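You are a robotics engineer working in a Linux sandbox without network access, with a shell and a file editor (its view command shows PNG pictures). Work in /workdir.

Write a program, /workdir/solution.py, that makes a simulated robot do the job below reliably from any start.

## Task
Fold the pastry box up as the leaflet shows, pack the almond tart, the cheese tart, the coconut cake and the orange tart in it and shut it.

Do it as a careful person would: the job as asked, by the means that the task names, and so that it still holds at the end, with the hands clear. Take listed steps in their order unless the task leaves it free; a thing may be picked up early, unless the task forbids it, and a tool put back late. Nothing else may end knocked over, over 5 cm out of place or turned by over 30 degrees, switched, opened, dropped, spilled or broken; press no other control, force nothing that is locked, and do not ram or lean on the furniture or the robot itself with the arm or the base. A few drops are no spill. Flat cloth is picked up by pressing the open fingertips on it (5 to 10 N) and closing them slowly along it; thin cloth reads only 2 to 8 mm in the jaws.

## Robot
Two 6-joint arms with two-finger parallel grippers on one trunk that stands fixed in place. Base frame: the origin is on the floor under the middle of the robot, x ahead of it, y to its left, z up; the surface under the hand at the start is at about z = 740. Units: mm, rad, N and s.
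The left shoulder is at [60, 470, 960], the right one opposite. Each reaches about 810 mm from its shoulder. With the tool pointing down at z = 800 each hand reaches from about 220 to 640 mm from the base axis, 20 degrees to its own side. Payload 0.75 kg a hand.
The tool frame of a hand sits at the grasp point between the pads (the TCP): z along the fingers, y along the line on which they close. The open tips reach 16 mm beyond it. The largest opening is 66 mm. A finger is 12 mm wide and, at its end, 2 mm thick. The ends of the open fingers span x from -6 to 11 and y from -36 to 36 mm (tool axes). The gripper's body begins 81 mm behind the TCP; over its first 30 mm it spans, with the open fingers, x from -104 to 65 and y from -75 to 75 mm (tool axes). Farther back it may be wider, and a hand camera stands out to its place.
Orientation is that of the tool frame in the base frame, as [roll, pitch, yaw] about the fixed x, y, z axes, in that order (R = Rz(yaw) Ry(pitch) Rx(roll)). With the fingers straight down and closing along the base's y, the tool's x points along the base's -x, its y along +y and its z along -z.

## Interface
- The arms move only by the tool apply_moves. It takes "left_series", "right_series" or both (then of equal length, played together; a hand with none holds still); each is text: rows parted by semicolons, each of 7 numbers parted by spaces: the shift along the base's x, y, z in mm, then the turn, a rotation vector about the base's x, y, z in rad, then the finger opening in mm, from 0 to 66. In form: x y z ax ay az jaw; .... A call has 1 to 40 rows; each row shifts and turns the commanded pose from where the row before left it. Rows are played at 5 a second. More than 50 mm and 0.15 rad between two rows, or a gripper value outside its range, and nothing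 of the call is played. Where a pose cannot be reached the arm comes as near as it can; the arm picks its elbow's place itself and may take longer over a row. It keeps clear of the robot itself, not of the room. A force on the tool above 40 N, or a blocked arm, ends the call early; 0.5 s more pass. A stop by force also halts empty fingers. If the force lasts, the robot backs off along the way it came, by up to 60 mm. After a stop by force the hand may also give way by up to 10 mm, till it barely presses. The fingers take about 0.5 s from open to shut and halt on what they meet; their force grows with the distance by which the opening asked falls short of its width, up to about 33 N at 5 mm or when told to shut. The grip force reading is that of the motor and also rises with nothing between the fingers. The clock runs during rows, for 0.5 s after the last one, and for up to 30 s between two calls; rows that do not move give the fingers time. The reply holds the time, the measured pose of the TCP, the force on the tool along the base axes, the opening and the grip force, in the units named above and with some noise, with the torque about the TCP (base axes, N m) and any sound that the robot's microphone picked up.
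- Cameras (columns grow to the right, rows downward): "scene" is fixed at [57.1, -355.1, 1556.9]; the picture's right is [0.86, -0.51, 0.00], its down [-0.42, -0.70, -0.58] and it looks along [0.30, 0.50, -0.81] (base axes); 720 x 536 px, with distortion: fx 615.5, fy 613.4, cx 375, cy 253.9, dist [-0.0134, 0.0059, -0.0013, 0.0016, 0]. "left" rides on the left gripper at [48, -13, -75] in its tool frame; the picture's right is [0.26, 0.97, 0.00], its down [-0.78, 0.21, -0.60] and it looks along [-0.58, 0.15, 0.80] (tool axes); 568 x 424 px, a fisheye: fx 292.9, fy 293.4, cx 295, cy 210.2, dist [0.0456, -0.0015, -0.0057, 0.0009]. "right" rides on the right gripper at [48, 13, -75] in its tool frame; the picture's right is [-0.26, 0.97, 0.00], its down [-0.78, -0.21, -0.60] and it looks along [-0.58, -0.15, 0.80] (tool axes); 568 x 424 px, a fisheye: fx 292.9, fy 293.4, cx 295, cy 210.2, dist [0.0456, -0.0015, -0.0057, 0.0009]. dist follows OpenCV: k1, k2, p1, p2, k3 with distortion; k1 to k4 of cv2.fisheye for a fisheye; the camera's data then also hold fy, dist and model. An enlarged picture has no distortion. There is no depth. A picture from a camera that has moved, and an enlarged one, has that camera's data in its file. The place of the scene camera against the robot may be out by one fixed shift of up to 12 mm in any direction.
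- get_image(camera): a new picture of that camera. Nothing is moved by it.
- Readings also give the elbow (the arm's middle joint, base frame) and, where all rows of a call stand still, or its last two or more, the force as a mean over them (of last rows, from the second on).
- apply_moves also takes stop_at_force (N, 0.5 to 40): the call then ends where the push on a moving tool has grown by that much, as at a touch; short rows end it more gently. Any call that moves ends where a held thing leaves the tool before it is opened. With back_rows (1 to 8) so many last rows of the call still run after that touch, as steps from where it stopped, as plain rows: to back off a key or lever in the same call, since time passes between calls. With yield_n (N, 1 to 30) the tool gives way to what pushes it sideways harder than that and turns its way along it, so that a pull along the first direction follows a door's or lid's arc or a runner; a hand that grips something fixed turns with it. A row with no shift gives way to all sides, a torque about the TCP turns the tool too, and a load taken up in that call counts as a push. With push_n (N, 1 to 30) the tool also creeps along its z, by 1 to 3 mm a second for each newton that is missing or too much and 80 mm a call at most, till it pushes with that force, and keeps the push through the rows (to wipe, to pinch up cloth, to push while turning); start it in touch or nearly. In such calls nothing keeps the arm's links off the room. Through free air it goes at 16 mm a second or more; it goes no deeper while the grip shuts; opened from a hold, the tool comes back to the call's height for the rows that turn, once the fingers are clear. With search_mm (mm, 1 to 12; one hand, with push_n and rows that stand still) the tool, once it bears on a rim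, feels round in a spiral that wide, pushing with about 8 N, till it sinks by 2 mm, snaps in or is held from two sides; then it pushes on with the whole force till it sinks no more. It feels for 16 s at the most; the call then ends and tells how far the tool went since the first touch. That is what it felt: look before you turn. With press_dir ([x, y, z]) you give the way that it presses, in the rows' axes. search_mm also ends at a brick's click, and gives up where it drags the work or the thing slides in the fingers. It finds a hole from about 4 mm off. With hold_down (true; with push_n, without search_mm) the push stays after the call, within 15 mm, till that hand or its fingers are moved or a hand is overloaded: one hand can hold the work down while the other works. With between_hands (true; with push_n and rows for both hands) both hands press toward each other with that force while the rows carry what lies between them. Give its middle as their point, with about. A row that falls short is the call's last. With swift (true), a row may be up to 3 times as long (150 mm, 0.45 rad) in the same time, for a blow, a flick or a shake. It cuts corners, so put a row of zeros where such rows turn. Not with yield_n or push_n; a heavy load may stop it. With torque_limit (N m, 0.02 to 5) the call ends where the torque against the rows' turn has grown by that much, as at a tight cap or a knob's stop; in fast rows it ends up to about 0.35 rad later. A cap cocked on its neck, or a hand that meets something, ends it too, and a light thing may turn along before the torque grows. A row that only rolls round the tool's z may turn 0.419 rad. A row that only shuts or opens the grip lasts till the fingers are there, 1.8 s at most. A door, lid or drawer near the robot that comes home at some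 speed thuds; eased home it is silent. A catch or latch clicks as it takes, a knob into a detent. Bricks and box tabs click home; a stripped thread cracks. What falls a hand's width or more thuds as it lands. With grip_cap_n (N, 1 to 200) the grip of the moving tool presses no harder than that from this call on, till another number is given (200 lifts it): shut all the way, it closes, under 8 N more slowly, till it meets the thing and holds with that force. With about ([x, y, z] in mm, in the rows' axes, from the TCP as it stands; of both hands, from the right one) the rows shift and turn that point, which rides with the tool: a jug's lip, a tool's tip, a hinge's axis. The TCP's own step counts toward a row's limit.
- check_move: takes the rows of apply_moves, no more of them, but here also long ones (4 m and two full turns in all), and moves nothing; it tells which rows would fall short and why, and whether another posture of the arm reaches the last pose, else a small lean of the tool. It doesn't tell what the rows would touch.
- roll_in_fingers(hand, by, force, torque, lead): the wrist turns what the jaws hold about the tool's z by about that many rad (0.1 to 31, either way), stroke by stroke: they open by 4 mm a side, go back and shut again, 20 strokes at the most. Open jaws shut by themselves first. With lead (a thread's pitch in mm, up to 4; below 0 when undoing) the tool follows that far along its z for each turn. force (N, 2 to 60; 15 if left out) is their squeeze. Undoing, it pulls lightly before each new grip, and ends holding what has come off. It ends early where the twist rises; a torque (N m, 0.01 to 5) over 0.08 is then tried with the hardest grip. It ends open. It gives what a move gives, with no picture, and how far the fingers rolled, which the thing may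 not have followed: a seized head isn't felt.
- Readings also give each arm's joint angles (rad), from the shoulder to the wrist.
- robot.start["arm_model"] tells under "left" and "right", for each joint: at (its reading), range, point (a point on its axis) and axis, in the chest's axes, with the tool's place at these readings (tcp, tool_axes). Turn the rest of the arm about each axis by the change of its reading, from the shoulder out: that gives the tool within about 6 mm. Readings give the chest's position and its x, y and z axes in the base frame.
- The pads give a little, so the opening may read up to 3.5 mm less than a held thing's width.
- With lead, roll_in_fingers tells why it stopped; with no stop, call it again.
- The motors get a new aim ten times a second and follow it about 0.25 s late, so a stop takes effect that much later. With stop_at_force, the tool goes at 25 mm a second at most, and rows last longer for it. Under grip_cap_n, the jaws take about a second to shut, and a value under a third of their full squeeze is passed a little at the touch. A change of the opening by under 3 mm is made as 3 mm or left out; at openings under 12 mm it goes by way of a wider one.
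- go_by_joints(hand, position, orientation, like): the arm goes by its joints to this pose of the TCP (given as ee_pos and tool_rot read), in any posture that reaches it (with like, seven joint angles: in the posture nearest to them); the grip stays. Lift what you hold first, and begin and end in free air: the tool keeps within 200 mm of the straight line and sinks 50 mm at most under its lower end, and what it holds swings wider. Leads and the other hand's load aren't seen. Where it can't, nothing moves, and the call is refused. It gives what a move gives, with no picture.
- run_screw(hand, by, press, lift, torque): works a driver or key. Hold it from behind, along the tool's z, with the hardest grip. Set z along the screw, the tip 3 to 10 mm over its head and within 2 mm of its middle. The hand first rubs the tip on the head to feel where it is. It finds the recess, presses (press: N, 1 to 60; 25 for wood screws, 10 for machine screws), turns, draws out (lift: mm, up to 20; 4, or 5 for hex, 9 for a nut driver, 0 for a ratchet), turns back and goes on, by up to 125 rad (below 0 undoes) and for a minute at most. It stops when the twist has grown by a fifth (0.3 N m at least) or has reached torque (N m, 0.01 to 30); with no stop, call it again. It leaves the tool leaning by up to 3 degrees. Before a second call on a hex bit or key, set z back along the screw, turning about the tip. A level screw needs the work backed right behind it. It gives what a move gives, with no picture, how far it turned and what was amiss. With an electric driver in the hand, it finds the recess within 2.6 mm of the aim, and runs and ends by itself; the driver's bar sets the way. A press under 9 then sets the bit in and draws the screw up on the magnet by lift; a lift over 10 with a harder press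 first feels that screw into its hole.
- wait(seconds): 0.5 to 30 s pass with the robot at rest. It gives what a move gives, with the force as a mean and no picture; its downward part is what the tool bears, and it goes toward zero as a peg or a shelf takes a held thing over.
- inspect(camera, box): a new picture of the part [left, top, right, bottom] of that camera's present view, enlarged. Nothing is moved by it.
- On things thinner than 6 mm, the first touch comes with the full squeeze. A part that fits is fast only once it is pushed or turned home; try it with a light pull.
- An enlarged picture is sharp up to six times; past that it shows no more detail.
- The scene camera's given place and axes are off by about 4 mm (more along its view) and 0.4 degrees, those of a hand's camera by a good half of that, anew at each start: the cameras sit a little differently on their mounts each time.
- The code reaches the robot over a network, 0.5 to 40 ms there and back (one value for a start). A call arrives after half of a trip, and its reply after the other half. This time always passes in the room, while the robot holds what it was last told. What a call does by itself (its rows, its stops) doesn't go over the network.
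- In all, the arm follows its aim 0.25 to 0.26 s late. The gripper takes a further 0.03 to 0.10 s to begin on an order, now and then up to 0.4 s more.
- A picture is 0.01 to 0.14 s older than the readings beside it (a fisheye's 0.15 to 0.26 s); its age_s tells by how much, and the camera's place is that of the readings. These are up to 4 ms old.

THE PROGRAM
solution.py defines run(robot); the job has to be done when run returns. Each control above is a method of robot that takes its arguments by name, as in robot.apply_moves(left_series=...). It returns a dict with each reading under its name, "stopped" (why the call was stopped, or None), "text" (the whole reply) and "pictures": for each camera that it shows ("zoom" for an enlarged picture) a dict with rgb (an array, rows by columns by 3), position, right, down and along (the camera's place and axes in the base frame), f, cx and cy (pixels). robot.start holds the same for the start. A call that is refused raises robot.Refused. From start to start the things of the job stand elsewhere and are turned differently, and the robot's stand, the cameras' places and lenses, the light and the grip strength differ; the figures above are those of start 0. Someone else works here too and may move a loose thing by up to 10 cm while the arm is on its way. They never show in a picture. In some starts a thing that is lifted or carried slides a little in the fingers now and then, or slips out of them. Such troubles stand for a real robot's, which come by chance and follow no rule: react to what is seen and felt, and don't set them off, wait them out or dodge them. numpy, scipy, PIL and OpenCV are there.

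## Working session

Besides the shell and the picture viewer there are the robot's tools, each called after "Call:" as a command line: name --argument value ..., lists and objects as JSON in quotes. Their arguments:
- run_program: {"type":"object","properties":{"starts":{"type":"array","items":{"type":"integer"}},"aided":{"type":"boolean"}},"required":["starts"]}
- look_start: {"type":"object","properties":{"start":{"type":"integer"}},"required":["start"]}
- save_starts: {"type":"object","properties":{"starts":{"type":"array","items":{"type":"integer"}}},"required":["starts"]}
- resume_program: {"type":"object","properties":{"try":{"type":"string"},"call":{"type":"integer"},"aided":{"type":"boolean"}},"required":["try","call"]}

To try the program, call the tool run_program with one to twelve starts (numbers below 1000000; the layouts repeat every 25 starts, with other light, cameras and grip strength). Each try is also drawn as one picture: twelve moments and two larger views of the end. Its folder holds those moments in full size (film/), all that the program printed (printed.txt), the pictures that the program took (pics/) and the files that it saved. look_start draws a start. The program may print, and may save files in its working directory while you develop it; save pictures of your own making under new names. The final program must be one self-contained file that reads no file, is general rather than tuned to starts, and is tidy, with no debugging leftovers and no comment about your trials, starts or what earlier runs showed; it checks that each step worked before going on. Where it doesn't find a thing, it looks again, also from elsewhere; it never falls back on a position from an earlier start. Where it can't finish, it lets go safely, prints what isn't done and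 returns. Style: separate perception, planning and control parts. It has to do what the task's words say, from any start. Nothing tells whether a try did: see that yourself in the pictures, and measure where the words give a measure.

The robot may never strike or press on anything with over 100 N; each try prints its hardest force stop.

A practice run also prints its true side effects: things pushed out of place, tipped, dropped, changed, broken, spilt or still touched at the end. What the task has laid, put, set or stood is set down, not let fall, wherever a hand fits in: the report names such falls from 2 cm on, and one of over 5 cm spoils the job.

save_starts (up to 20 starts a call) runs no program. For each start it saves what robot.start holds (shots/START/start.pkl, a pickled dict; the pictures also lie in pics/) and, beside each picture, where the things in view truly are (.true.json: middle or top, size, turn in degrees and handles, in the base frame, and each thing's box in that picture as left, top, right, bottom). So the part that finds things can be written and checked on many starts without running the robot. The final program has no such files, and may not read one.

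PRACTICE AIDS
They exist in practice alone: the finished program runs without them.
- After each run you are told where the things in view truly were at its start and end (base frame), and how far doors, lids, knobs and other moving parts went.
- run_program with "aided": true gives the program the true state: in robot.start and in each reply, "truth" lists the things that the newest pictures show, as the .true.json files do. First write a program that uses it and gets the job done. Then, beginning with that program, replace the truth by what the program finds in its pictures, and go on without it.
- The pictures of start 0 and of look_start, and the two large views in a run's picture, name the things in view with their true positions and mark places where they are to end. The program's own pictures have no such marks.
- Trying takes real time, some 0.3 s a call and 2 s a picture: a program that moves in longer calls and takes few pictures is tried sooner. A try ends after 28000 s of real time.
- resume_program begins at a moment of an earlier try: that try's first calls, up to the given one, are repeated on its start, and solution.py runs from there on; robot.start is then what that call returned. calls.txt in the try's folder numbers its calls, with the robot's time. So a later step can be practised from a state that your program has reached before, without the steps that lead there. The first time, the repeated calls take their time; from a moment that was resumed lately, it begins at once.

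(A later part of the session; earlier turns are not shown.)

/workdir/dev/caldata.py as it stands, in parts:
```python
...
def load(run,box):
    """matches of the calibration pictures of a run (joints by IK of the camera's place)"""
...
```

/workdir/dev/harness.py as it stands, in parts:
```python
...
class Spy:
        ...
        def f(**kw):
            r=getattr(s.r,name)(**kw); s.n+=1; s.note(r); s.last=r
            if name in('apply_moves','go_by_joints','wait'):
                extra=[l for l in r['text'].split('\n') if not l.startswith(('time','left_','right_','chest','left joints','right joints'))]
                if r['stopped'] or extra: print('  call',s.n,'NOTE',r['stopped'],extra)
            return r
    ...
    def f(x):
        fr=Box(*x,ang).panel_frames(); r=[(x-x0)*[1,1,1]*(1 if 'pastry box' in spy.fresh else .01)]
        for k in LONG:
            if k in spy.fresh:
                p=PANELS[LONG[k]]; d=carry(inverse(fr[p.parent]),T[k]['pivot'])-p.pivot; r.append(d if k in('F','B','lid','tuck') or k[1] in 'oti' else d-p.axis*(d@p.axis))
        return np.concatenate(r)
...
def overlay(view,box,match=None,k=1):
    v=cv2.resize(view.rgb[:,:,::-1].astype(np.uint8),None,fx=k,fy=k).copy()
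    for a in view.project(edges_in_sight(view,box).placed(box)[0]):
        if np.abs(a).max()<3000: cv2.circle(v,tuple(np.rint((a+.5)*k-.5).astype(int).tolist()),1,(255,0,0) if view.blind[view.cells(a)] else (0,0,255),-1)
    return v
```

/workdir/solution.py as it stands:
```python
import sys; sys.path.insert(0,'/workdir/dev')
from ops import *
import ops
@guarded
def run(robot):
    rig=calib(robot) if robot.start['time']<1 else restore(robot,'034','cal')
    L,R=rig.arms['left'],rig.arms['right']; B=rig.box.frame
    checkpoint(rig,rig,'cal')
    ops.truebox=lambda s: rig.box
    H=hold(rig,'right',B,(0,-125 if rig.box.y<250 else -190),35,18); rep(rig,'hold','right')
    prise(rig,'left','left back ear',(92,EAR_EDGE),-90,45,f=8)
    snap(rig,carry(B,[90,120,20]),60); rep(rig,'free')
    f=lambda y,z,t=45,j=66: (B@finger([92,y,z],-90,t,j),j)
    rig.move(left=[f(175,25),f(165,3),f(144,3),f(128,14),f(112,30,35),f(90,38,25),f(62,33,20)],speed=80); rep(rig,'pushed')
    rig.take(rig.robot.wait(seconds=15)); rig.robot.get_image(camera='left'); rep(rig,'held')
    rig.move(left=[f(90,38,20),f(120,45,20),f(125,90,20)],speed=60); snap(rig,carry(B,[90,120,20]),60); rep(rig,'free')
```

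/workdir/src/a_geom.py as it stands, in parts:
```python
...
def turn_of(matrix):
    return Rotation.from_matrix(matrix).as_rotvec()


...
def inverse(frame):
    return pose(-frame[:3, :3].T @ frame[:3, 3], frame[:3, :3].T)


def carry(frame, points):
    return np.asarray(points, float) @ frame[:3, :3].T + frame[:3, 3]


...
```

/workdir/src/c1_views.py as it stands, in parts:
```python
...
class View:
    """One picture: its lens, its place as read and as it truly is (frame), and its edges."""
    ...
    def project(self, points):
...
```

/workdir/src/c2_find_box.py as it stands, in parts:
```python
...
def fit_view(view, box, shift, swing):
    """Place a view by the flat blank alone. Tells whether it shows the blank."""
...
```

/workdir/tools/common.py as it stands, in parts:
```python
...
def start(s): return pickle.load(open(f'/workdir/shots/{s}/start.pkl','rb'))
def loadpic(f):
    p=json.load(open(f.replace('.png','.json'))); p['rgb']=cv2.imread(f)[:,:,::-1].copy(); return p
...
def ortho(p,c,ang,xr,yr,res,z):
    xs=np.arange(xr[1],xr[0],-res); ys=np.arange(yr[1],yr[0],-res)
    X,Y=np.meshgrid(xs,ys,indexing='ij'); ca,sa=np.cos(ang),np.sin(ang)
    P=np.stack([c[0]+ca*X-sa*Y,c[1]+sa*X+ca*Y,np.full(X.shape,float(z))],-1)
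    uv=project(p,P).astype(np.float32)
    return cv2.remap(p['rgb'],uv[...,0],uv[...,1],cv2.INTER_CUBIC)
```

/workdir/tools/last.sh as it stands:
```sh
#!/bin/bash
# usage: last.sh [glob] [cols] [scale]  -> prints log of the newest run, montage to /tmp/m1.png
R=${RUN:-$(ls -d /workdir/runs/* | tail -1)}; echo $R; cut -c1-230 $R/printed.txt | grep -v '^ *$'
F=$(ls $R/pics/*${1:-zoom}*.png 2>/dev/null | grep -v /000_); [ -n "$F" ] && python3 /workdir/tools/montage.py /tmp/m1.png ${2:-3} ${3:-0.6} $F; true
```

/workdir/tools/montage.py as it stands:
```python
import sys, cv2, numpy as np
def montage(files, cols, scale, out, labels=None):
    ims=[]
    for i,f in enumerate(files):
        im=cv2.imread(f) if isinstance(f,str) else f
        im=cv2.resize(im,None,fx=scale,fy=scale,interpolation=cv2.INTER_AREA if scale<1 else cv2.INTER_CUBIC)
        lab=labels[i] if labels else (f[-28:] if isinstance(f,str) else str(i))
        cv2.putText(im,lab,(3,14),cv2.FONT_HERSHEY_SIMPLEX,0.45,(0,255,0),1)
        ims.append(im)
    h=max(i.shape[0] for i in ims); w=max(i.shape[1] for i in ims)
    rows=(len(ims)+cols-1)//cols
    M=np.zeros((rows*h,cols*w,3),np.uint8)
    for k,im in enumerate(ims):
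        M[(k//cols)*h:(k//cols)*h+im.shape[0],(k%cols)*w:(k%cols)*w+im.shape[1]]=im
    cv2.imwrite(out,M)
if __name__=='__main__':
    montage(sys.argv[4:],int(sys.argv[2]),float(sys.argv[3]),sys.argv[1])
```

Call:
run_program --starts '[9,20]' --aided true

```text
start 9: the program ran to its end; ended at 137 s after 61 calls; force stops 0; side effects: pastry box right side is still touched; pastry box right roll is still touched; picture: runs/036_start9/film.png
truly, at the start (base frame, mm): pastry box middle [392.0, 125.0, 741.0], turned -62.0 degrees; almond tart middle [490.0, -197.0, 755.0], turned -9.0 degrees; pastry box inside top [396.0, 127.0, 743.0], turned -62.0 degrees; cheese tart middle [476.0, -286.0, 755.0], turned 31.0 degrees; coconut cake middle [589.0, -213.0, 755.0], turned 71.0 degrees; orange tart middle [574.0, -302.0, 755.0], turned 111.0 degrees; small baking tray middle [532.0, -250.0, 745.0], turned -99.0 degrees; pastry box front wall middle [307.0, 80.0, 741.0], turned to 0.0 degrees (shut 90.0, open 0.0); pastry box right front ear middle [363.0, -25.0, 741.0], turned to -0.0 degrees (shut 90.0, open 0.0); pastry box right outer wall middle [450.0, 16.0, 741.0], turned to 0.0 degrees (shut 90.0, open 0.0); red staff t-shirt middle [488.0, -487.0, 784.0], its own corners (two of the hem, then the upper outer ends) [[479.0, -393.0, 744.0], [507.0, -497.0, 742.0], [358.0, -406.0, 752.0], [547.0, -417.0, 741.0]], the middle of its top edge [455.0, -598.0, 745.0], 12% lying open; pastry box right wall top middle [466.0, -14.0, 741.0], turned to 0.0 degrees (shut 90.0, open 0.0); pastry box left front ear middle [252.0, 187.0, 741.0], turned to -0.0 degrees (shut 90.0, open 0.0); pastry box back wall middle [478.0, 171.0, 741.0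], turned to -0.0 degrees (shut 90.0, open 0.0); pastry box left outer wall middle [335.0, 235.0, 741.0], turned to 0.0 degrees (shut 90.0, open 0.0); pastry box right inner wall middle [481.0, -44.0, 741.0], turned to 0.0 degrees (shut 90.0, open 0.0)
truly, at the end (base frame, mm): pastry box middle [393.0, 123.0, 742.0], turned -63.0 degrees; almond tart middle [490.0, -197.0, 755.0], turned -9.0 degrees; pastry box inside top [397.0, 125.0, 743.0], turned -63.0 degrees; cheese tart middle [476.0, -286.0, 755.0], turned 31.0 degrees; coconut cake middle [589.0, -213.0, 755.0], turned 71.0 degrees; orange tart middle [574.0, -302.0, 755.0], turned 111.0 degrees; pastry box right outer wall middle [450.0, 13.0, 741.0], turned to -0.0 degrees (shut 90.0, open 0.0); pastry box right wall top middle [465.0, -17.0, 741.0], turned to -0.0 degrees (shut 90.0, open 0.0); pastry box right inner wall middle [480.0, -47.0, 741.0], turned to 0.0 degrees (shut 90.0, open 0.0); pastry box left back ear middle [434.0, 254.0, 770.0], turned to 75.6 degrees (shut 90.0, open 0.0); pastry box right front ear middle [362.0, -27.0, 742.0], turned to 0.0 degrees (shut 90.0, open 0.0); pastry box right back ear middle [533.0, 61.0, 742.0], turned to 0.0 degrees (shut 90.0, open 0.0); pastry box left outer wall middle [336.0, 234.0, 742.0], turned to 0.0 degrees (shut 90.0, open 0.0); pastry box left lid wing middle [518.0, 305.0, 742.0], turned to 0.0 degrees (shut 90.0, open 0.0); pastry box front wall middle [307.0, 79.0, 742.0], turned to 0.0 degrees (shut 90.0, open 0.0); pastry box back wall middle [479.0, 168.0, 742.0], turned to -0.0 degrees (shut 90.0, open 0.0)
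truly, parts that move: pastry box front wall turns from 90 (shut) to 0 (open) degrees: 0 at the start, 0 to 0 on the way, 0 at the end; pastry box right front ear turns from 90 (shut) to 0 (open) degrees: -0 at the start, -0 to -0 on the way, 0 at the end; pastry box right outer wall turns from 90 (shut) to 0 (open) degrees: 0 at the start, 0 to 0 on the way, -0 at the end; pastry box right wall top turns from 90 (shut) to 0 (open) degrees: 0 at the start, 0 to 0 on the way, -0 at the end; pastry box left front ear turns from 90 (shut) to 0 (open) degrees: -0 at the start, -0 to -0 on the way, -0 at the end; pastry box back wall turns from 90 (shut) to 0 (open) degrees: -0 at the start, -0 to 1.1 on the way, -0 at the end; pastry box left outer wall turns from 90 (shut) to 0 (open) degrees: 0 at the start, 0 to 0 on the way, 0 at the end; pastry box right inner wall turns from 90 (shut) to 0 (open) degrees: 0 at the start, 0 to 0 on the way, 0 at the end

start 20: the program ran to its end; ended at 136 s after 61 calls; force stops 0; side effects: pastry box right side is still touched; pastry box right roll is still touched; picture: runs/036_start20/film.png
truly, at the start (base frame, mm): pastry box middle [355.0, 163.0, 741.0], turned -75.0 degrees; almond tart middle [404.0, -305.0, 755.0], turned 157.0 degrees; pastry box inside top [359.0, 164.0, 743.0], turned -75.0 degrees; cheese tart middle [439.0, -222.0, 755.0], turned -163.0 degrees; coconut cake middle [312.0, -267.0, 755.0], turned -123.0 degrees; orange tart middle [347.0, -184.0, 755.0], turned -83.0 degrees; small baking tray middle [375.0, -245.0, 745.0], turned 67.0 degrees; pastry box right outer wall middle [387.0, 43.0, 741.0], turned to 0.0 degrees (shut 90.0, open 0.0); pastry box right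 front ear middle [293.0, 23.0, 741.0], turned to -0.0 degrees (shut 90.0, open 0.0); pastry box right wall top middle [395.0, 11.0, 741.0], turned to 0.0 degrees (shut 90.0, open 0.0); pastry box front wall middle [262.0, 139.0, 741.0], turned to 0.0 degrees (shut 90.0, open 0.0); pastry box right inner wall middle [404.0, -22.0, 741.0], turned to 0.0 degrees (shut 90.0, open 0.0); pastry box right back ear middle [478.0, 72.0, 741.0], turned to 0.0 degrees (shut 90.0, open 0.0); pastry box back wall middle [449.0, 188.0, 741.0], turned to -0.0 degrees (shut 90.0, open 0.0); red staff t-shirt middle [388.0, -487.0, 784.0], its own corners (two of the hem, then the upper outer ends) [[379.0, -393.0, 744.0], [407.0, -497.0, 742.0], [258.0, -406.0, 752.0], [447.0, -417.0, 741.0]], the middle of its top edge [355.0, -598.0, 745.0], 12% lying open; pastry box left outer wall middle [324.0, 283.0, 741.0], turned to 0.0 degrees (shut 90.0, open 0.0)
truly, at the end (base frame, mm): pastry box middle [356.0, 160.0, 742.0], turned -76.0 degrees; almond tart middle [404.0, -305.0, 755.0], turned 157.0 degrees; pastry box inside top [360.0, 161.0, 743.0], turned -76.0 degrees; cheese tart middle [439.0, -222.0, 755.0], turned -163.0 degrees; coconut cake middle [312.0, -267.0, 755.0], turned -123.0 degrees; orange tart middle [347.0, -184.0, 755.0], turned -83.0 degrees; pastry box right outer wall middle [386.0, 40.0, 741.0], turned to -0.0 degrees (shut 90.0, open 0.0); pastry box right wall top middle [394.0, 7.0, 741.0], turned to 0.2 degrees (shut 90.0, open 0.0); pastry box right inner wall middle [402.0, -25.0, 742.0], turned to -0.0 degrees (shut 90.0, open 0.0); pastry box left back ear middle [425.0, 279.0, 770.0], turned to 73.3 degrees (shut 90.0, open 0.0); pastry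 box right front ear middle [292.0, 21.0, 742.0], turned to 0.1 degrees (shut 90.0, open 0.0); pastry box right back ear middle [478.0, 67.0, 742.0], turned to 0.1 degrees (shut 90.0, open 0.0); pastry box left outer wall middle [326.0, 281.0, 742.0], turned to -0.0 degrees (shut 90.0, open 0.0); pastry box left lid wing middle [519.0, 309.0, 742.0], turned to 0.0 degrees (shut 90.0, open 0.0); pastry box left wall top middle [317.0, 313.0, 742.0], turned to -0.0 degrees (shut 90.0, open 0.0); pastry box back wall middle [450.0, 184.0, 742.0], turned to -0.0 degrees (shut 90.0, open 0.0)
truly, parts that move: pastry box right outer wall turns from 90 (shut) to 0 (open) degrees: 0 at the start, 0 to 0 on the way, -0 at the end; pastry box right front ear turns from 90 (shut) to 0 (open) degrees: -0 at the start, -0 to 0.1 on the way, 0.1 at the end; pastry box right wall top turns from 90 (shut) to 0 (open) degrees: 0 at the start, 0 to 0.2 on the way, 0.2 at the end; pastry box front wall turns from 90 (shut) to 0 (open) degrees: 0 at the start, 0 to 0 on the way, 0 at the end; pastry box right inner wall turns from 90 (shut) to 0 (open) degrees: 0 at the start, 0 to 0 on the way, -0 at the end; pastry box right back ear turns from 90 (shut) to 0 (open) degrees: 0 at the start, 0 to 0.1 on the way, 0.1 at the end; pastry box back wall turns from 90 (shut) to 0 (open) degrees: -0 at the start, -0 to 1 on the way, -0 at the end; pastry box left outer wall turns from 90 (shut) to 0 (open) degrees: 0 at the start, 0 to 0 on the way, -0 at the end
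```

```bash
cd /workdir; for r in $(ls -d runs/* | tail -2); do RUN=$r tools/last.sh; done
```

```text
runs/036_start20
box [345.68 162.53  15.08] true [355.08 163.39  14.66] typ [0.17 0.85 0.85 0.82 0.84 0.81 0.78 0.85 0.91 0.88 0.93 0.97 0.93 0.89 0.9 ] 2.3111379146575928
left [-1.15 -0.22  0.33  3.75  2.01  0.31] [ 0.8  -3.47  3.49] [-0.07  0.03  0.02]
right [-0.16 -0.52  0.67  1.83  0.79 -0.88] [-1.03 -0.74  0.09] [-0.08  0.22  0.11]
scene [-5.11  3.3   0.97] [-0.34 -0.48  0.09]
== checkpoint cal call 47 t 90.0
50 hold [  -0.4 -124.9    5.8] e [21.9 20.8 42.1] j65.9 box [355, 163, 742] 15 t0 
54 prise [90.1 80.8 64.1] e [10.7  7.6  6.4] j65.9 box [356, 160, 741] 14 t0 LB=61.2
56 free [ 90.9 140.7  62.9] e [-1.1  0.7  1. ] j65.9 box [356, 160, 741] 14 t0 LB=27
57 pushed [92.4 32.8 44.4] e [0.4 1.8 0.1] j65.9 box [356, 160, 742] 14 t0 LB=122.6
59 held [93.4 30.8 44.6] e [ 1.4 -0.2  0.3] j65.9 box [356, 160, 742] 14 t0 LB=124.3
61 free [ 92.1  94.  100.9] e [ 0.1  0.  -0.4] j65.9 box [356, 160, 742] 14 t0 LB=73.3
runs/036_start9
box [382.46 129.23  28.62] true [392.18 125.42  27.76] typ [0.6  0.95 0.85 0.92 0.9  0.93 0.93 0.88 0.91 0.95 0.96 0.92 0.92 0.94 0.92] 2.265069007873535
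left [-0.65  0.15  0.1   0.83  3.27  0.55] [-3.06 -2.41  1.1 ] [-0.12 -0.24 -0.18]
right [ 1.49  0.49 -0.27 -1.58 -0.02  1.61] [-0.12  0.81  4.75] [0.08 0.04 0.01]
scene [3.03 3.31 4.07] [-0.19  0.02 -0.34]
== checkpoint cal call 47 t 90.7
50 hold [  -4.6 -125.     4. ] e [23.3 12.3 42. ] j66.0 box [392, 125, 742] 28 t0 
54 prise [90.2 85.7 62.2] e [10.4  5.5  3.8] j66.0 box [393, 124, 741] 27 t0 LB=58
56 free [ 90.7 142.1  59.8] e [-1.3  2.1 -2. ] j66.0 box [393, 124, 742] 27 t0 LB=25.2
57 pushed [92.4 32.  42.9] e [ 0.4  1.  -1.4] j66.0 box [393, 123, 742] 27 t0 LB=126.5
59 held [92.4 30.8 43.2] e [ 0.4 -0.1 -1.1] j66.0 box [393, 123, 742] 27 t0 LB=127.9
61 free [ 92.5  93.9 101.1] e [ 0.5 -0.1 -0.2] j66.0 box [393, 123, 742] 27 t0 LB=75.6
```

```bash
cd /workdir
cat dev/caldata.py; ls runs/036_start20/pics | head -30; cat runs/036_start20/pics/003_scene.json; python3 - <<'E'
import pickle,numpy as np
for s in (0,2,3,7,9,20):
    d=pickle.load(open(f'/workdir/shots/{s}/start.pkl','rb'))
    m=d['arm_model']['left']
    print(s,d.get('chest position'),[ (k,np.round(v,1).tolist()) for k,v in d['pictures']['scene'].items() if k in('position',)], str(m)[:300])
E
```

```text
from harness import *
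import common as C
def load(run,box):
    """matches of the calibration pictures of a run (joints by IK of the camera's place)"""
    ms=[]; st=C.start(int(run.split('start')[1])%25); mount={}
    for h in HANDS:
        a=Arm(h); a.take(st); mount[h]=inverse(a.read_tip)@View(st['pictures'][h],h).read
    for f in sorted(glob.glob('/workdir/runs/%s/pics/*.png'%run))[3:18]:
        cam=f.split('_')[-1][:-4]; v=View(C.loadpic(f),cam)
        if cam!='scene': v.joints=backward(cam,v.read@inverse(mount[cam]))
        m=fit_view(v,box,70,12.5); v.maps={}; v.own=v.frame; ms+=[v]*int(m)
    return ms
000_left.json
000_left.png
000_right.json
000_right.png
000_scene.json
000_scene.png
003_scene.json
003_scene.png
007_left.json
007_left.png
011_left.json
011_left.png
014_left.json
014_left.png
018_left.json
018_left.png
022_left.json
022_left.png
026_left.json
026_left.png
030_left.json
030_left.png
034_left.json
034_left.png
040_right.json
040_right.png
044_right.json
044_right.png
048_right.json
048_right.png
{"position": [-95.4, 1037.0, 2110.3], "right": [-0.882, -0.4713, 0.0], "down": [-0.3581, 0.6701, -0.6502], "along": [0.3064, -0.5734, -0.7598], "f": 744.0, "cx": 375.0, "cy": 253.9, "fy": 741.5, "dist": [-0.0134, 0.0059, -0.0013, 0.0016, 0], "model": "radial", "age_s": 0.096}0 [-0.0, -0.1, 960.0] [('position', [57.1, -355.1, 1556.9])] {'at': [0.76131, 0.33353, 0.0, 1.36694, -0.00052, 1.45718, 0.75695], 'range': [[-3.05433, 3.05433], [-1.81514, 1.22173], [0.0, 0.0], [0.03491, 3.10669], [-3.05433, 3.05433], [-1.8326, 2.19911], [-3.05433, 3.05433]], 'point': [[60.0, 470.0, -48.0], [60.0, 470.0, 0.0], [60.0, 470.0, 0.0], [171.8, 363.
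2 [0.0, 0.1, 960.0] [('position', [371.5, 787.2, 1447.0])] {'at': [1.06238, 0.31782, 0.0, 1.16867, 0.00017, 1.67168, 1.05662], 'range': [[-3.05433, 3.05433], [-1.81514, 1.22173], [0.0, 0.0], [0.03491, 3.10669], [-3.05433, 3.05433], [-1.8326, 2.19911], [-3.05433, 3.05433]], 'point': [[60.0, 470.0, -48.0], [60.0, 470.0, 0.0], [60.0, 470.0, 0.0], [133.2, 338.7
3 [0.1, -0.0, 960.0] [('position', [56.6, -347.8, 1604.0])] {'at': [1.09223, 0.51173, 0.00017, 0.89012, 0.00227, 1.7572, 1.08699], 'range': [[-3.05433, 3.05433], [-1.81514, 1.22173], [0.0, 0.0], [0.03491, 3.10669], [-3.05433, 3.05433], [-1.8326, 2.19911], [-3.05433, 3.05433]], 'point': [[60.0, 470.0, -48.1], [60.0, 470.0, 0.0], [60.0, 470.0, 0.0], [151.6, 29
7 [-0.1, 0.1, 960.0] [('position', [231.3, 868.6, 1399.6])] {'at': [0.61907, 0.10367, 0.0, 1.71514, -0.00087, 1.33832, 0.6168], 'range': [[-3.05433, 3.05433], [-1.81514, 1.22173], [0.0, 0.0], [0.03491, 3.10669], [-3.05433, 3.05433], [-1.8326, 2.19911], [-3.05433, 3.05433]], 'point': [[60.0, 470.0, -48.0], [60.0, 470.0, 0.0], [60.0, 470.0, 0.0], [133.5, 417.6
9 [0.1, 0.1, 960.0] [('position', [-293.0, 684.8, 1619.2])] {'at': [0.95784, 0.53128, 0.0, 0.93689, 0.00209, 1.69035, 0.95155], 'range': [[-3.05433, 3.05433], [-1.81514, 1.22173], [0.0, 0.0], [0.03491, 3.10669], [-3.05433, 3.05433], [-1.8326, 2.19911], [-3.05433, 3.05433]], 'point': [[60.0, 470.0, -48.1], [60.0, 470.0, 0.0], [60.0, 470.0, 0.0], [177.0, 303.7
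20 [-0.0, -0.1, 960.1] [('position', [-95.4, 1037.0, 2110.3])] {'at': [0.94754, 0.47717, 0.0, 1.07233, 0.00052, 1.61007, 0.94422], 'range': [[-3.05433, 3.05433], [-1.81514, 1.22173], [0.0, 0.0], [0.03491, 3.10669], [-3.05433, 3.05433], [-1.8326, 2.19911], [-3.05433, 3.05433]], 'point': [[60.0, 470.0, -48.0], [60.0, 470.0, 0.0], [60.0, 470.0, 0.0], [171.3, 315.2
```

```bash
cd /workdir/dev; cat > /tmp/t1.py <<'E'
from caldata import *
ims=[]
for run,b in (('036_start20',(355.08,163.39,14.66)),('036_start9',(392.18,125.42,27.76)),('033_start7',(371,314,-32)),('034_start2',(382.13,119.02,26.63))):
    box=Box(*b); v=View(C.loadpic('/workdir/runs/%s/pics/003_scene.png'%run),'scene')
    a=overlay(v,box); g=Box(345,200,0); ok=fit_view(v,g,180,50); f=v.read@inverse(v.frame)@g.frame
    print(run,ok,f[:3,3],deg(turn_of(f[:3,:3])),b)
    c=v.project(carry(g.frame,[80,0,0])).astype(int); o=overlay(v,g)
    cr=lambda im: cv2.resize(cv2.getRectSubPix(im,(300,280),(float(c[0]),float(c[1]))),None,fx=1.2,fy=1.2)
    ims.append(np.vstack([cr(a),cr(o)]))
cv2.imwrite('/tmp/m1.png',np.hstack(ims))
E
PYTHONPATH=. python3 /tmp/t1.py
```

```text
Traceback (most recent call last):
  File "/tmp/t1.py", line 1, in <module>
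    from caldata import *
  File "/workdir/dev/caldata.py", line 1, in <module>
    from harness import *
  File "/workdir/dev/harness.py", line 3, in <module>
    for _f in sorted(glob.glob((os.environ.get('SRC') or '/workdir/src')+'/*.py')): exec(compile(open(_f).read(),_f,'exec'),globals())
                                                                                    ~~~~^^^^^^^^^^^^^^^^^^^^^^^^^^^^^^^^^^^^^^^^^^^^^^
  File "/workdir/src/a_geom.py", line 3, in <module>
    import cv2
ModuleNotFoundError: No module named 'cv2'
```

View /tmp/m1.png

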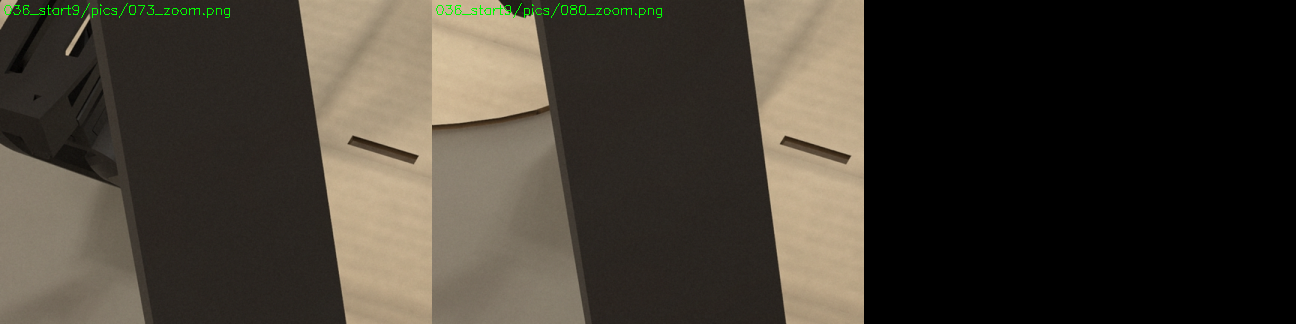

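```bash
cd /workdir/dev; printf '#!/bin/bash\nPYTHONPATH=$PYTHONPATH:/workdir/dev:/workdir/tools exec python3 "$@"\n' > ../tools/py; chmod +x ../tools/py; ../tools/py /tmp/t1.py
```

```text
036_start20 True [344.2 163.6 751.9] [-0.5 -0.3 14.4] (355.08, 163.39, 14.66)
036_start9 True [385.  132.2 749.2] [-0.1 -0.3 27.9] (392.18, 125.42, 27.76)
033_start7 True [364.4 315.3 750. ] [  0.1  -0.3 -31.3] (371, 314, -32)
034_start2 True [382.8 131.9 753.3] [-0.3 -0.3 26.5] (382.13, 119.02, 26.63)
```

View /tmp/m1.png

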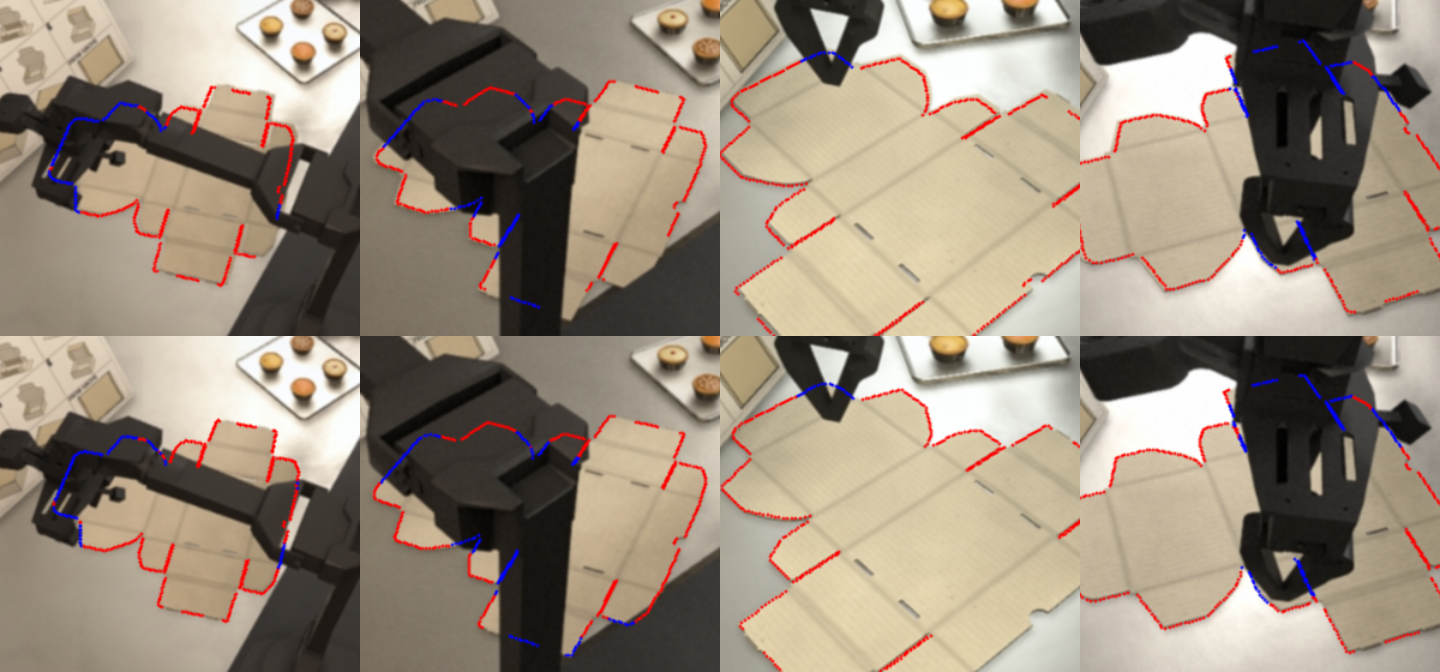

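```bash
cd /workdir; ls -l --time-style=full-iso runs/036_start9/pics/003_scene.png runs/036_start9/film.png runs/036_start20/pics/003_scene.png runs/036_start20/film.png runs/036_start*/ck_cal.pkl | cut -c30-; cat > /tmp/t2.py <<'E'
from harness import *
import common as C
ims=[]
for s in (0,2,7,13,15,19,23,10):
    p=C.start(s)['pictures']['scene']
    im=C.ortho(p,(0,0),0,(100,850),(-350,800),3.2,740)[:,:,::-1].copy()
    for x in range(200,850,200): cv2.line(im,(0,int((850-x)/3.2)),(999,int((850-x)/3.2)),(0,160,0),1)
    for y in range(-200,800,200): cv2.line(im,(int((800-y)/3.2),0),(int((800-y)/3.2),999),(0,0,255) if y==0 else (0,160,0),1)
    cv2.putText(im,str(s),(5,20),0,.7,(0,255,255),2); ims.append(im)
cv2.imwrite('/tmp/m1.png',np.vstack([np.hstack(ims[:4]),np.hstack(ims[4:])]))
E
tools/py /tmp/t2.py
```

```text
181 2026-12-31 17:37:14.121232279 +0000 runs/036_start20/ck_cal.pkl
028 1970-01-01 00:00:00.000000000 +0000 runs/036_start20/film.png
112 1970-01-01 00:00:00.000000000 +0000 runs/036_start20/pics/003_scene.png
443 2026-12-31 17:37:13.705389939 +0000 runs/036_start9/ck_cal.pkl
415 1970-01-01 00:00:00.000000000 +0000 runs/036_start9/film.png
605 1970-01-01 00:00:00.000000000 +0000 runs/036_start9/pics/003_scene.png
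```

View /tmp/m1.png

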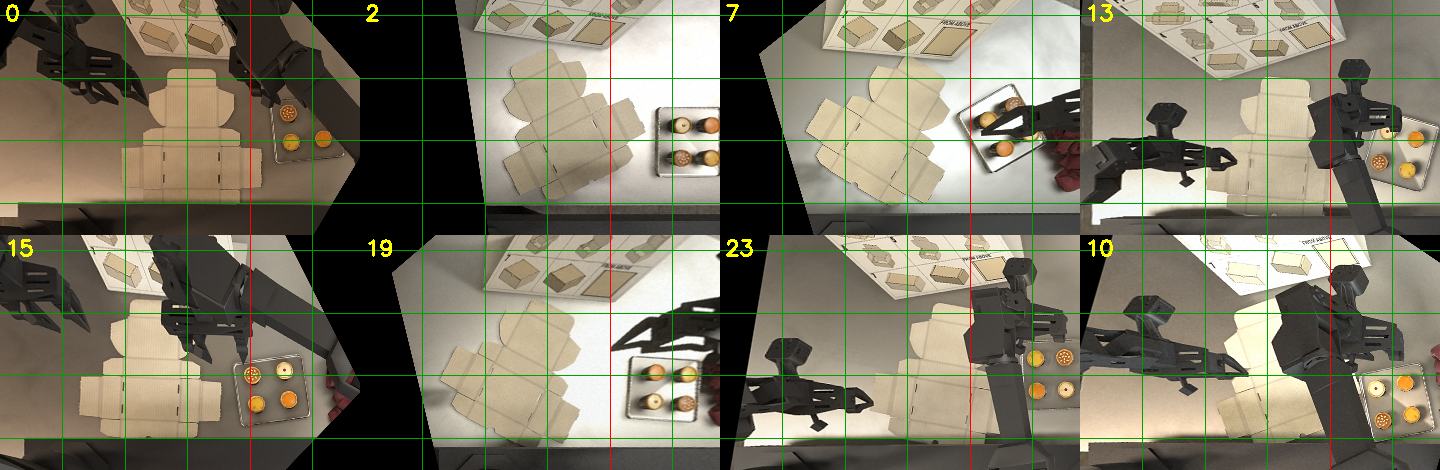

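```bash
cd /workdir; ls runs/028_start3; for r in 021 023 028 030; do echo "--- $r"; cat runs/${r}_start3/solution.py 2>/dev/null | tail -n +4; done; RUN=runs/028_start3 tools/last.sh | cut -c1-200
```

```text
calls.txt
film
film.png
moves.pkl
pics
printed.txt
solution.py
--- 021
def run(robot):
    rig=restore(robot,'020','a'); L,R=rig.arms['left'],rig.arms['right']
    ear='left back ear'; b=truebox(rig.robot)
    G=eargrip('back',38,27,115,1); at=lambda a,t,b=b: b.folded({'back':a,ear:t}).panel_frames()[ear]@G
    way=((20,48),(45,35),(70,15),(90,0),(120,-15),(150,-30))
    rig.move(left=[at(*w) for w in way],speed=150); rep(rig,'over'); snap(rig,L.tip[:3,3],220)
    rig.take(rig.robot.wait(seconds=10))
    rig.move(left=[at(120,-15),at(88,2)],speed=150); rep(rig,'back')
    rig.move(left=[at(88,2,Box(365,290,-20))],speed=80); rep(rig,'moved')
    rig.move(left=[40,L.aim@pose([0,0,-70])]); rep(rig,'free')
    B=truebox(rig.robot).frame
    H=hold(rig,'right',B,(0,-190),25)
    ear='left front ear'
    prise(rig,'left',ear,(-92,152.3),-90,45,fhead=-80,flip=-1)
    unhold(rig,'right',H)
    checkpoint(rig,rig,'a')
    b=truebox(rig.robot)
    G=eargrip('front',40,28,115,1); at=lambda a,t,b=b: b.folded({'front':a,ear:t}).panel_frames()[ear]@G
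    g=at(0,56); q=L.joints_for(g@pose([0,0,-70])); print(deg(q))
    rig.move(left=[(q,66)],speed=250); rig.move(left=[g],speed=100); rep(rig,'fork')
    rig.move(left=[0,0],grip=200); rep(rig,'grip')
    rig.move(left=[at(*w) for w in way],speed=150); rep(rig,'over'); snap(rig,L.tip[:3,3],220)
    rig.take(rig.robot.wait(seconds=10))
    rig.move(left=[at(120,-15),at(88,2)],speed=150); rep(rig,'back')
    rig.move(left=[40,L.aim@pose([0,0,-70])]); rep(rig,'free'); snap(rig,L.tip[:3,3],220)
    checkpoint(rig,rig,'b')
--- 023
def run(robot):
    rig=restore(robot,'021','b'); L,R=rig.arms['left'],rig.arms['right']
    b=truebox(rig.robot); B=b.frame
    H=hold(rig,'right',B,(-10,-125),35,18); rep(rig,'hold','right')
    B=truebox(rig.robot).frame
    way=[B@p for t,p in earpush(1)]
    rig.move(left=[(shifted(L.aim,[0,0,60]),0),L.joints_for(way[0]@pose([0,0,-120]))],speed=200)
    qs=[L.joints_for(p) for p in way[:-1]]+[L.joints_for(way[-1],rad([20,20,130,30,-5,100]))]; print(deg(qs))
    for p in way[:-1]+qs[-1:]:
        rig.move(left=[p],speed=100); rep(rig,'push')
    snap(rig,L.tip[:3,3],200)
    rig.take(rig.robot.wait(seconds=10)); rep(rig,'held')
    rig.move(left=[qs[-2],way[-3],way[-3]@pose([0,0,-120])]); rep(rig,'free')
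    b=truebox(rig.robot); ear='left front ear'; G=topgrip(1,-1); at=lambda t: b.folded({ear:t,'front':86}).panel_frames()[ear]@G
    rig.move(left=[(L.joints_for(at(3)@pose([0,0,-80])),35)],speed=200); rig.move(left=[at(3)],speed=100); rig.move(left=[0,0],grip=200); rep(rig,'grip')
    for t in (50,100,125,150): rig.move(left=[at(t-25),at(t)]); rep(rig,t)
    rig.take(rig.robot.wait(seconds=10)); rep(rig,'held')
    rig.move(left=[at(120),at(90),25,at(90)@pose([0,0,-80])]); rep(rig,'free')
    prise(rig,'left','left inner',(0,219.8),-90,55)
    rep(rig,'free'); snap(rig,B[:3,3],170)
    checkpoint(rig,rig,'a')
--- 028
def run(robot):
    rig=restore(robot,'026','b'); L,R=rig.arms['left'],rig.arms['right']
    b=truebox(rig.robot); B=b.frame; O=Box(0,0,0); X=-6
    def pts(o,t,h,y=207):
        fr=O.folded({'left outer':o,'left top':t/2,'left inner':t/2}).panel_frames()
        return carry(fr['left outer'],[X,OUTER_Y+h,0])-EZ*TABLE, carry(fr['left inner'],[X,y,0])-EZ*TABLE
    def lead(p,tilt,jaw): return B@pointing(p,leaning(-90,tilt),EY)@pose([0,jaw/2,0]),jaw
    def both(a,p): return lead(p,deg(np.arctan2(p[2]-a[2],a[1]-p[1])),np.linalg.norm(a-p))
    def flat(a,p): return lead(p,0,a[1]-p[1])
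    rig.move(left=[shifted(L.aim,B[:3,:3]@vec(0,35,75))])
    p=pts(44,21,36)[1]
    rig.move(left=[lead(p+[0,50,45],50,60),lead(p+[0,22,0],50,60)])
    dq=np.zeros(6)
    def go(step,tag,n=1):
        H,j=step; q=L.joints_for(H,L.goal)
        for i in range(n):
            rig.move(left=[(q+dq,j)],speed=100,grip=200); dq[:]+=0.7*(q-L.read)*[1,0,0,1,0,1]
            print(rig.robot.n,tag,'miss',B[:3,:3].T@(L.tip[:3,3]-H[:3,3]),'dq',deg(dq),'j%.1f/%.1f'%(L.opening,j),'F',L.force.round(),rig.robot.state(['F','B','LF','LB','Lo','Lt','Li']))
    go(lead(pts(58,33,36)[1],50,60),'s0')
    go(lead(pts(74,51,36)[1],50,60),'s1')
    go(both(*pts(81,62,47)),'s2')
    go(both(*pts(84,76,47)),'s3')
    snap(rig,carry(B,[0,100,40]),110)
    go(both(*pts(86,90,47)),'s4')
    go(both(*pts(87,103,47)),'s5')
    go(both(*pts(87,116,47)),'s6')
    snap(rig,carry(B,[0,100,40]),110)
    go(flat(*pts(88,130,61,205)),'s7')
    go(flat(*pts(88,145,61,203)),'s8')
    snap(rig,carry(B,[0,100,40]),110)
    checkpoint(rig,rig,'a')
    go(flat(*pts(89,160,61,202)),'s9')
    go(flat(*pts(90,170,61,202)),'s10')
    go(flat(*pts(90,180,61,202)),'s11',2)
    snap(rig,carry(B,[0,100,40]),110)
    checkpoint(rig,rig,'b')
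--- 030
def run(robot):
    rig=restore(robot,'021','b'); L,R=rig.arms['left'],rig.arms['right']
    b=truebox(rig.robot); B=b.frame
    hold(rig,'right',B,(0,-185),30,18)
    B=truebox(rig.robot).frame; P=PANELS['front']
    def at(t,tilt): return B@pointing(carry(hinge(P.pivot,P.axis,t),[-WALL_X-50,22,-1.5]),leaning(0,tilt),EY)@pose([4,0,0])
    rig.move(left=[shifted(L.aim,[0,0,80])]); rig.reset('left',HOME['left'])
    rig.move(left=[(L.joints_for(shifted(at(60,25),[0,0,90])),0),at(60,25)])
    for t,tilt in ((85,25),(105,25),(125,20),(138,15),(145,15)):
        rig.move(left=[at(t,tilt)],speed=80); rep(rig,t)
    for t in (150,156,162,168,174):
        rig.move(left=[at(t,15)],speed=40); rep(rig,t); print(L.force)
        if np.linalg.norm(L.force)>24: break
    snap(rig,carry(B,[-40,0,20]),150)
    for i in range(3): rig.take(rig.robot.wait(seconds=4)); rep(rig,'wait')
    rig.move(left=[at(t,25) for t in (140,120,105)],speed=80); rig.move(left=[at(90,25),at(70,25)],speed=20); rep(rig,'free')
    rig.move(left=[shifted(L.aim,[0,0,100])]); rep(rig,'free')
    snap(rig,carry(B,[-40,0,20]),150); rep(rig,'free')
    checkpoint(rig,rig,'a')
runs/028_start3
104 s0 miss [0.3 3.8 0.7] dq [ 0.2  0.   0.   0.4  0.  -0.2] j59.5/60.0 F [11.  5. -7.] box [377, 274, 742] -13 t0 F=79.3? B=74.7? LF=88.6 LB=92.4 Lo=61.2 Lt=15.3 Li=8.2
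105 s1 miss [ 1.1 -0.6  2.5] dq [ 0.2  0.   0.   0.3  0.  -0.3] j59.5/60.0 F [10.  4. -6.] box [377, 274, 742] -13 t0 F=79.3? B=74.7? LF=88.6 LB=92.4 Lo=84.4 Lt=18.4 Li=9.9
106 s2 miss [0.5 0.9 2.7] dq [ 0.2  0.   0.   0.2  0.  -0.5] j62.5/61.9 F [1. 2. 5.] box [377, 274, 741] -13 t0 F=79.3? B=74.7? LF=92.2 LB=93.8 Lo=90.8 Lt=24.8 Li=14
107 s3 miss [0.2 0.  2.7] dq [ 0.3  0.   0.  -0.1  0.  -0. ] j59.8/59.1 F [10.  2. -3.] box [377, 274, 741] -13 t0 F=79.3? B=74.7? LF=106.4 LB=100.2 Lo=93.1 Lt=36.6 Li=19.1
109 s4 miss [0.1 0.7 4.1] dq [ 0.5  0.   0.  -0.1  0.   0.1] j56.9/55.9 F [ 9.  1. -2.] box [377, 274, 741] -13 t0 F=79.3? B=74.7? LF=110.3 LB=102.1 Lo=93.7 Lt=39.6 Li=33.9
110 s5 miss [0.4 1.3 4.4] dq [0.6 0.  0.  0.1 0.  0.3] j53.5/52.6 F [8. 1. 2.] box [377, 274, 741] -13 t0 F=79.3? B=74.7? LF=106.7 LB=99.4 Lo=93.1 Lt=32.6 Li=59.8
111 s6 miss [ 2.7 -1.6  5.6] dq [ 0.5  0.   0.  -0.   0.   0.2] j50.2/49.1 F [-8.  5. 11.] box [377, 274, 741] -13 t0 F=79.3? B=74.7? LF=98.1 LB=94.6 Lo=91.7 Lt=21.7 Li=84.5
113 s7 miss [ 3.3 -4.2 11.3] dq [ 0.1  0.   0.  -0.2  0.   0.4] j44.9/42.9 F [ 0.  0. 29.] box [377, 274, 741] -13 t0 F=79.3? B=74.7? LF=94.5 LB=92.6 Lo=91.1 Lt=16.7 Li=96
  call 114 NOTE stopped in row 2 (left hand): the force on the tool passed its limit at 40 N (the readings are from after the stop); the commanded pose is now the measured one ['stops so far: 1, the h
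Traceback (most recent call last):
  File "/workdir/dev/harness.py", line 45, in run
    try: f(robot)
         ~^^^^^^^
  File "solution.py", line 32, in run
    go(flat(*pts(88,145,61,203)),'s8')
    ~~^^^^^^^^^^^^^^^^^^^^^^^^^^^^^^^^
  File "solution.py", line 20, in go
    rig.move(left=[(q+dq,j)],speed=100,grip=200); dq[:]+=0.7*(q-L.read)*[1,0,0,1,0,1]
    ~~~~~~~~^^^^^^^^^^^^^^^^^^^^^^^^^^^^^^^^^^^^
  File "/workdir/dev/harness.py", line 67, in _logged
    try: return _move(self,*a,**k)
                ~~~~~^^^^^^^^^^^^^
  File "/workdir/src/d_control.py", line 130, in move
    raise Failed(f"a move ended early: {reply['stopped']}")
harness.Failed: a move ended early: stopped in row 2 (left hand): the force on the tool passed its limit at 40 N (the readings are from after the stop); the commanded pose is now the measured one
```

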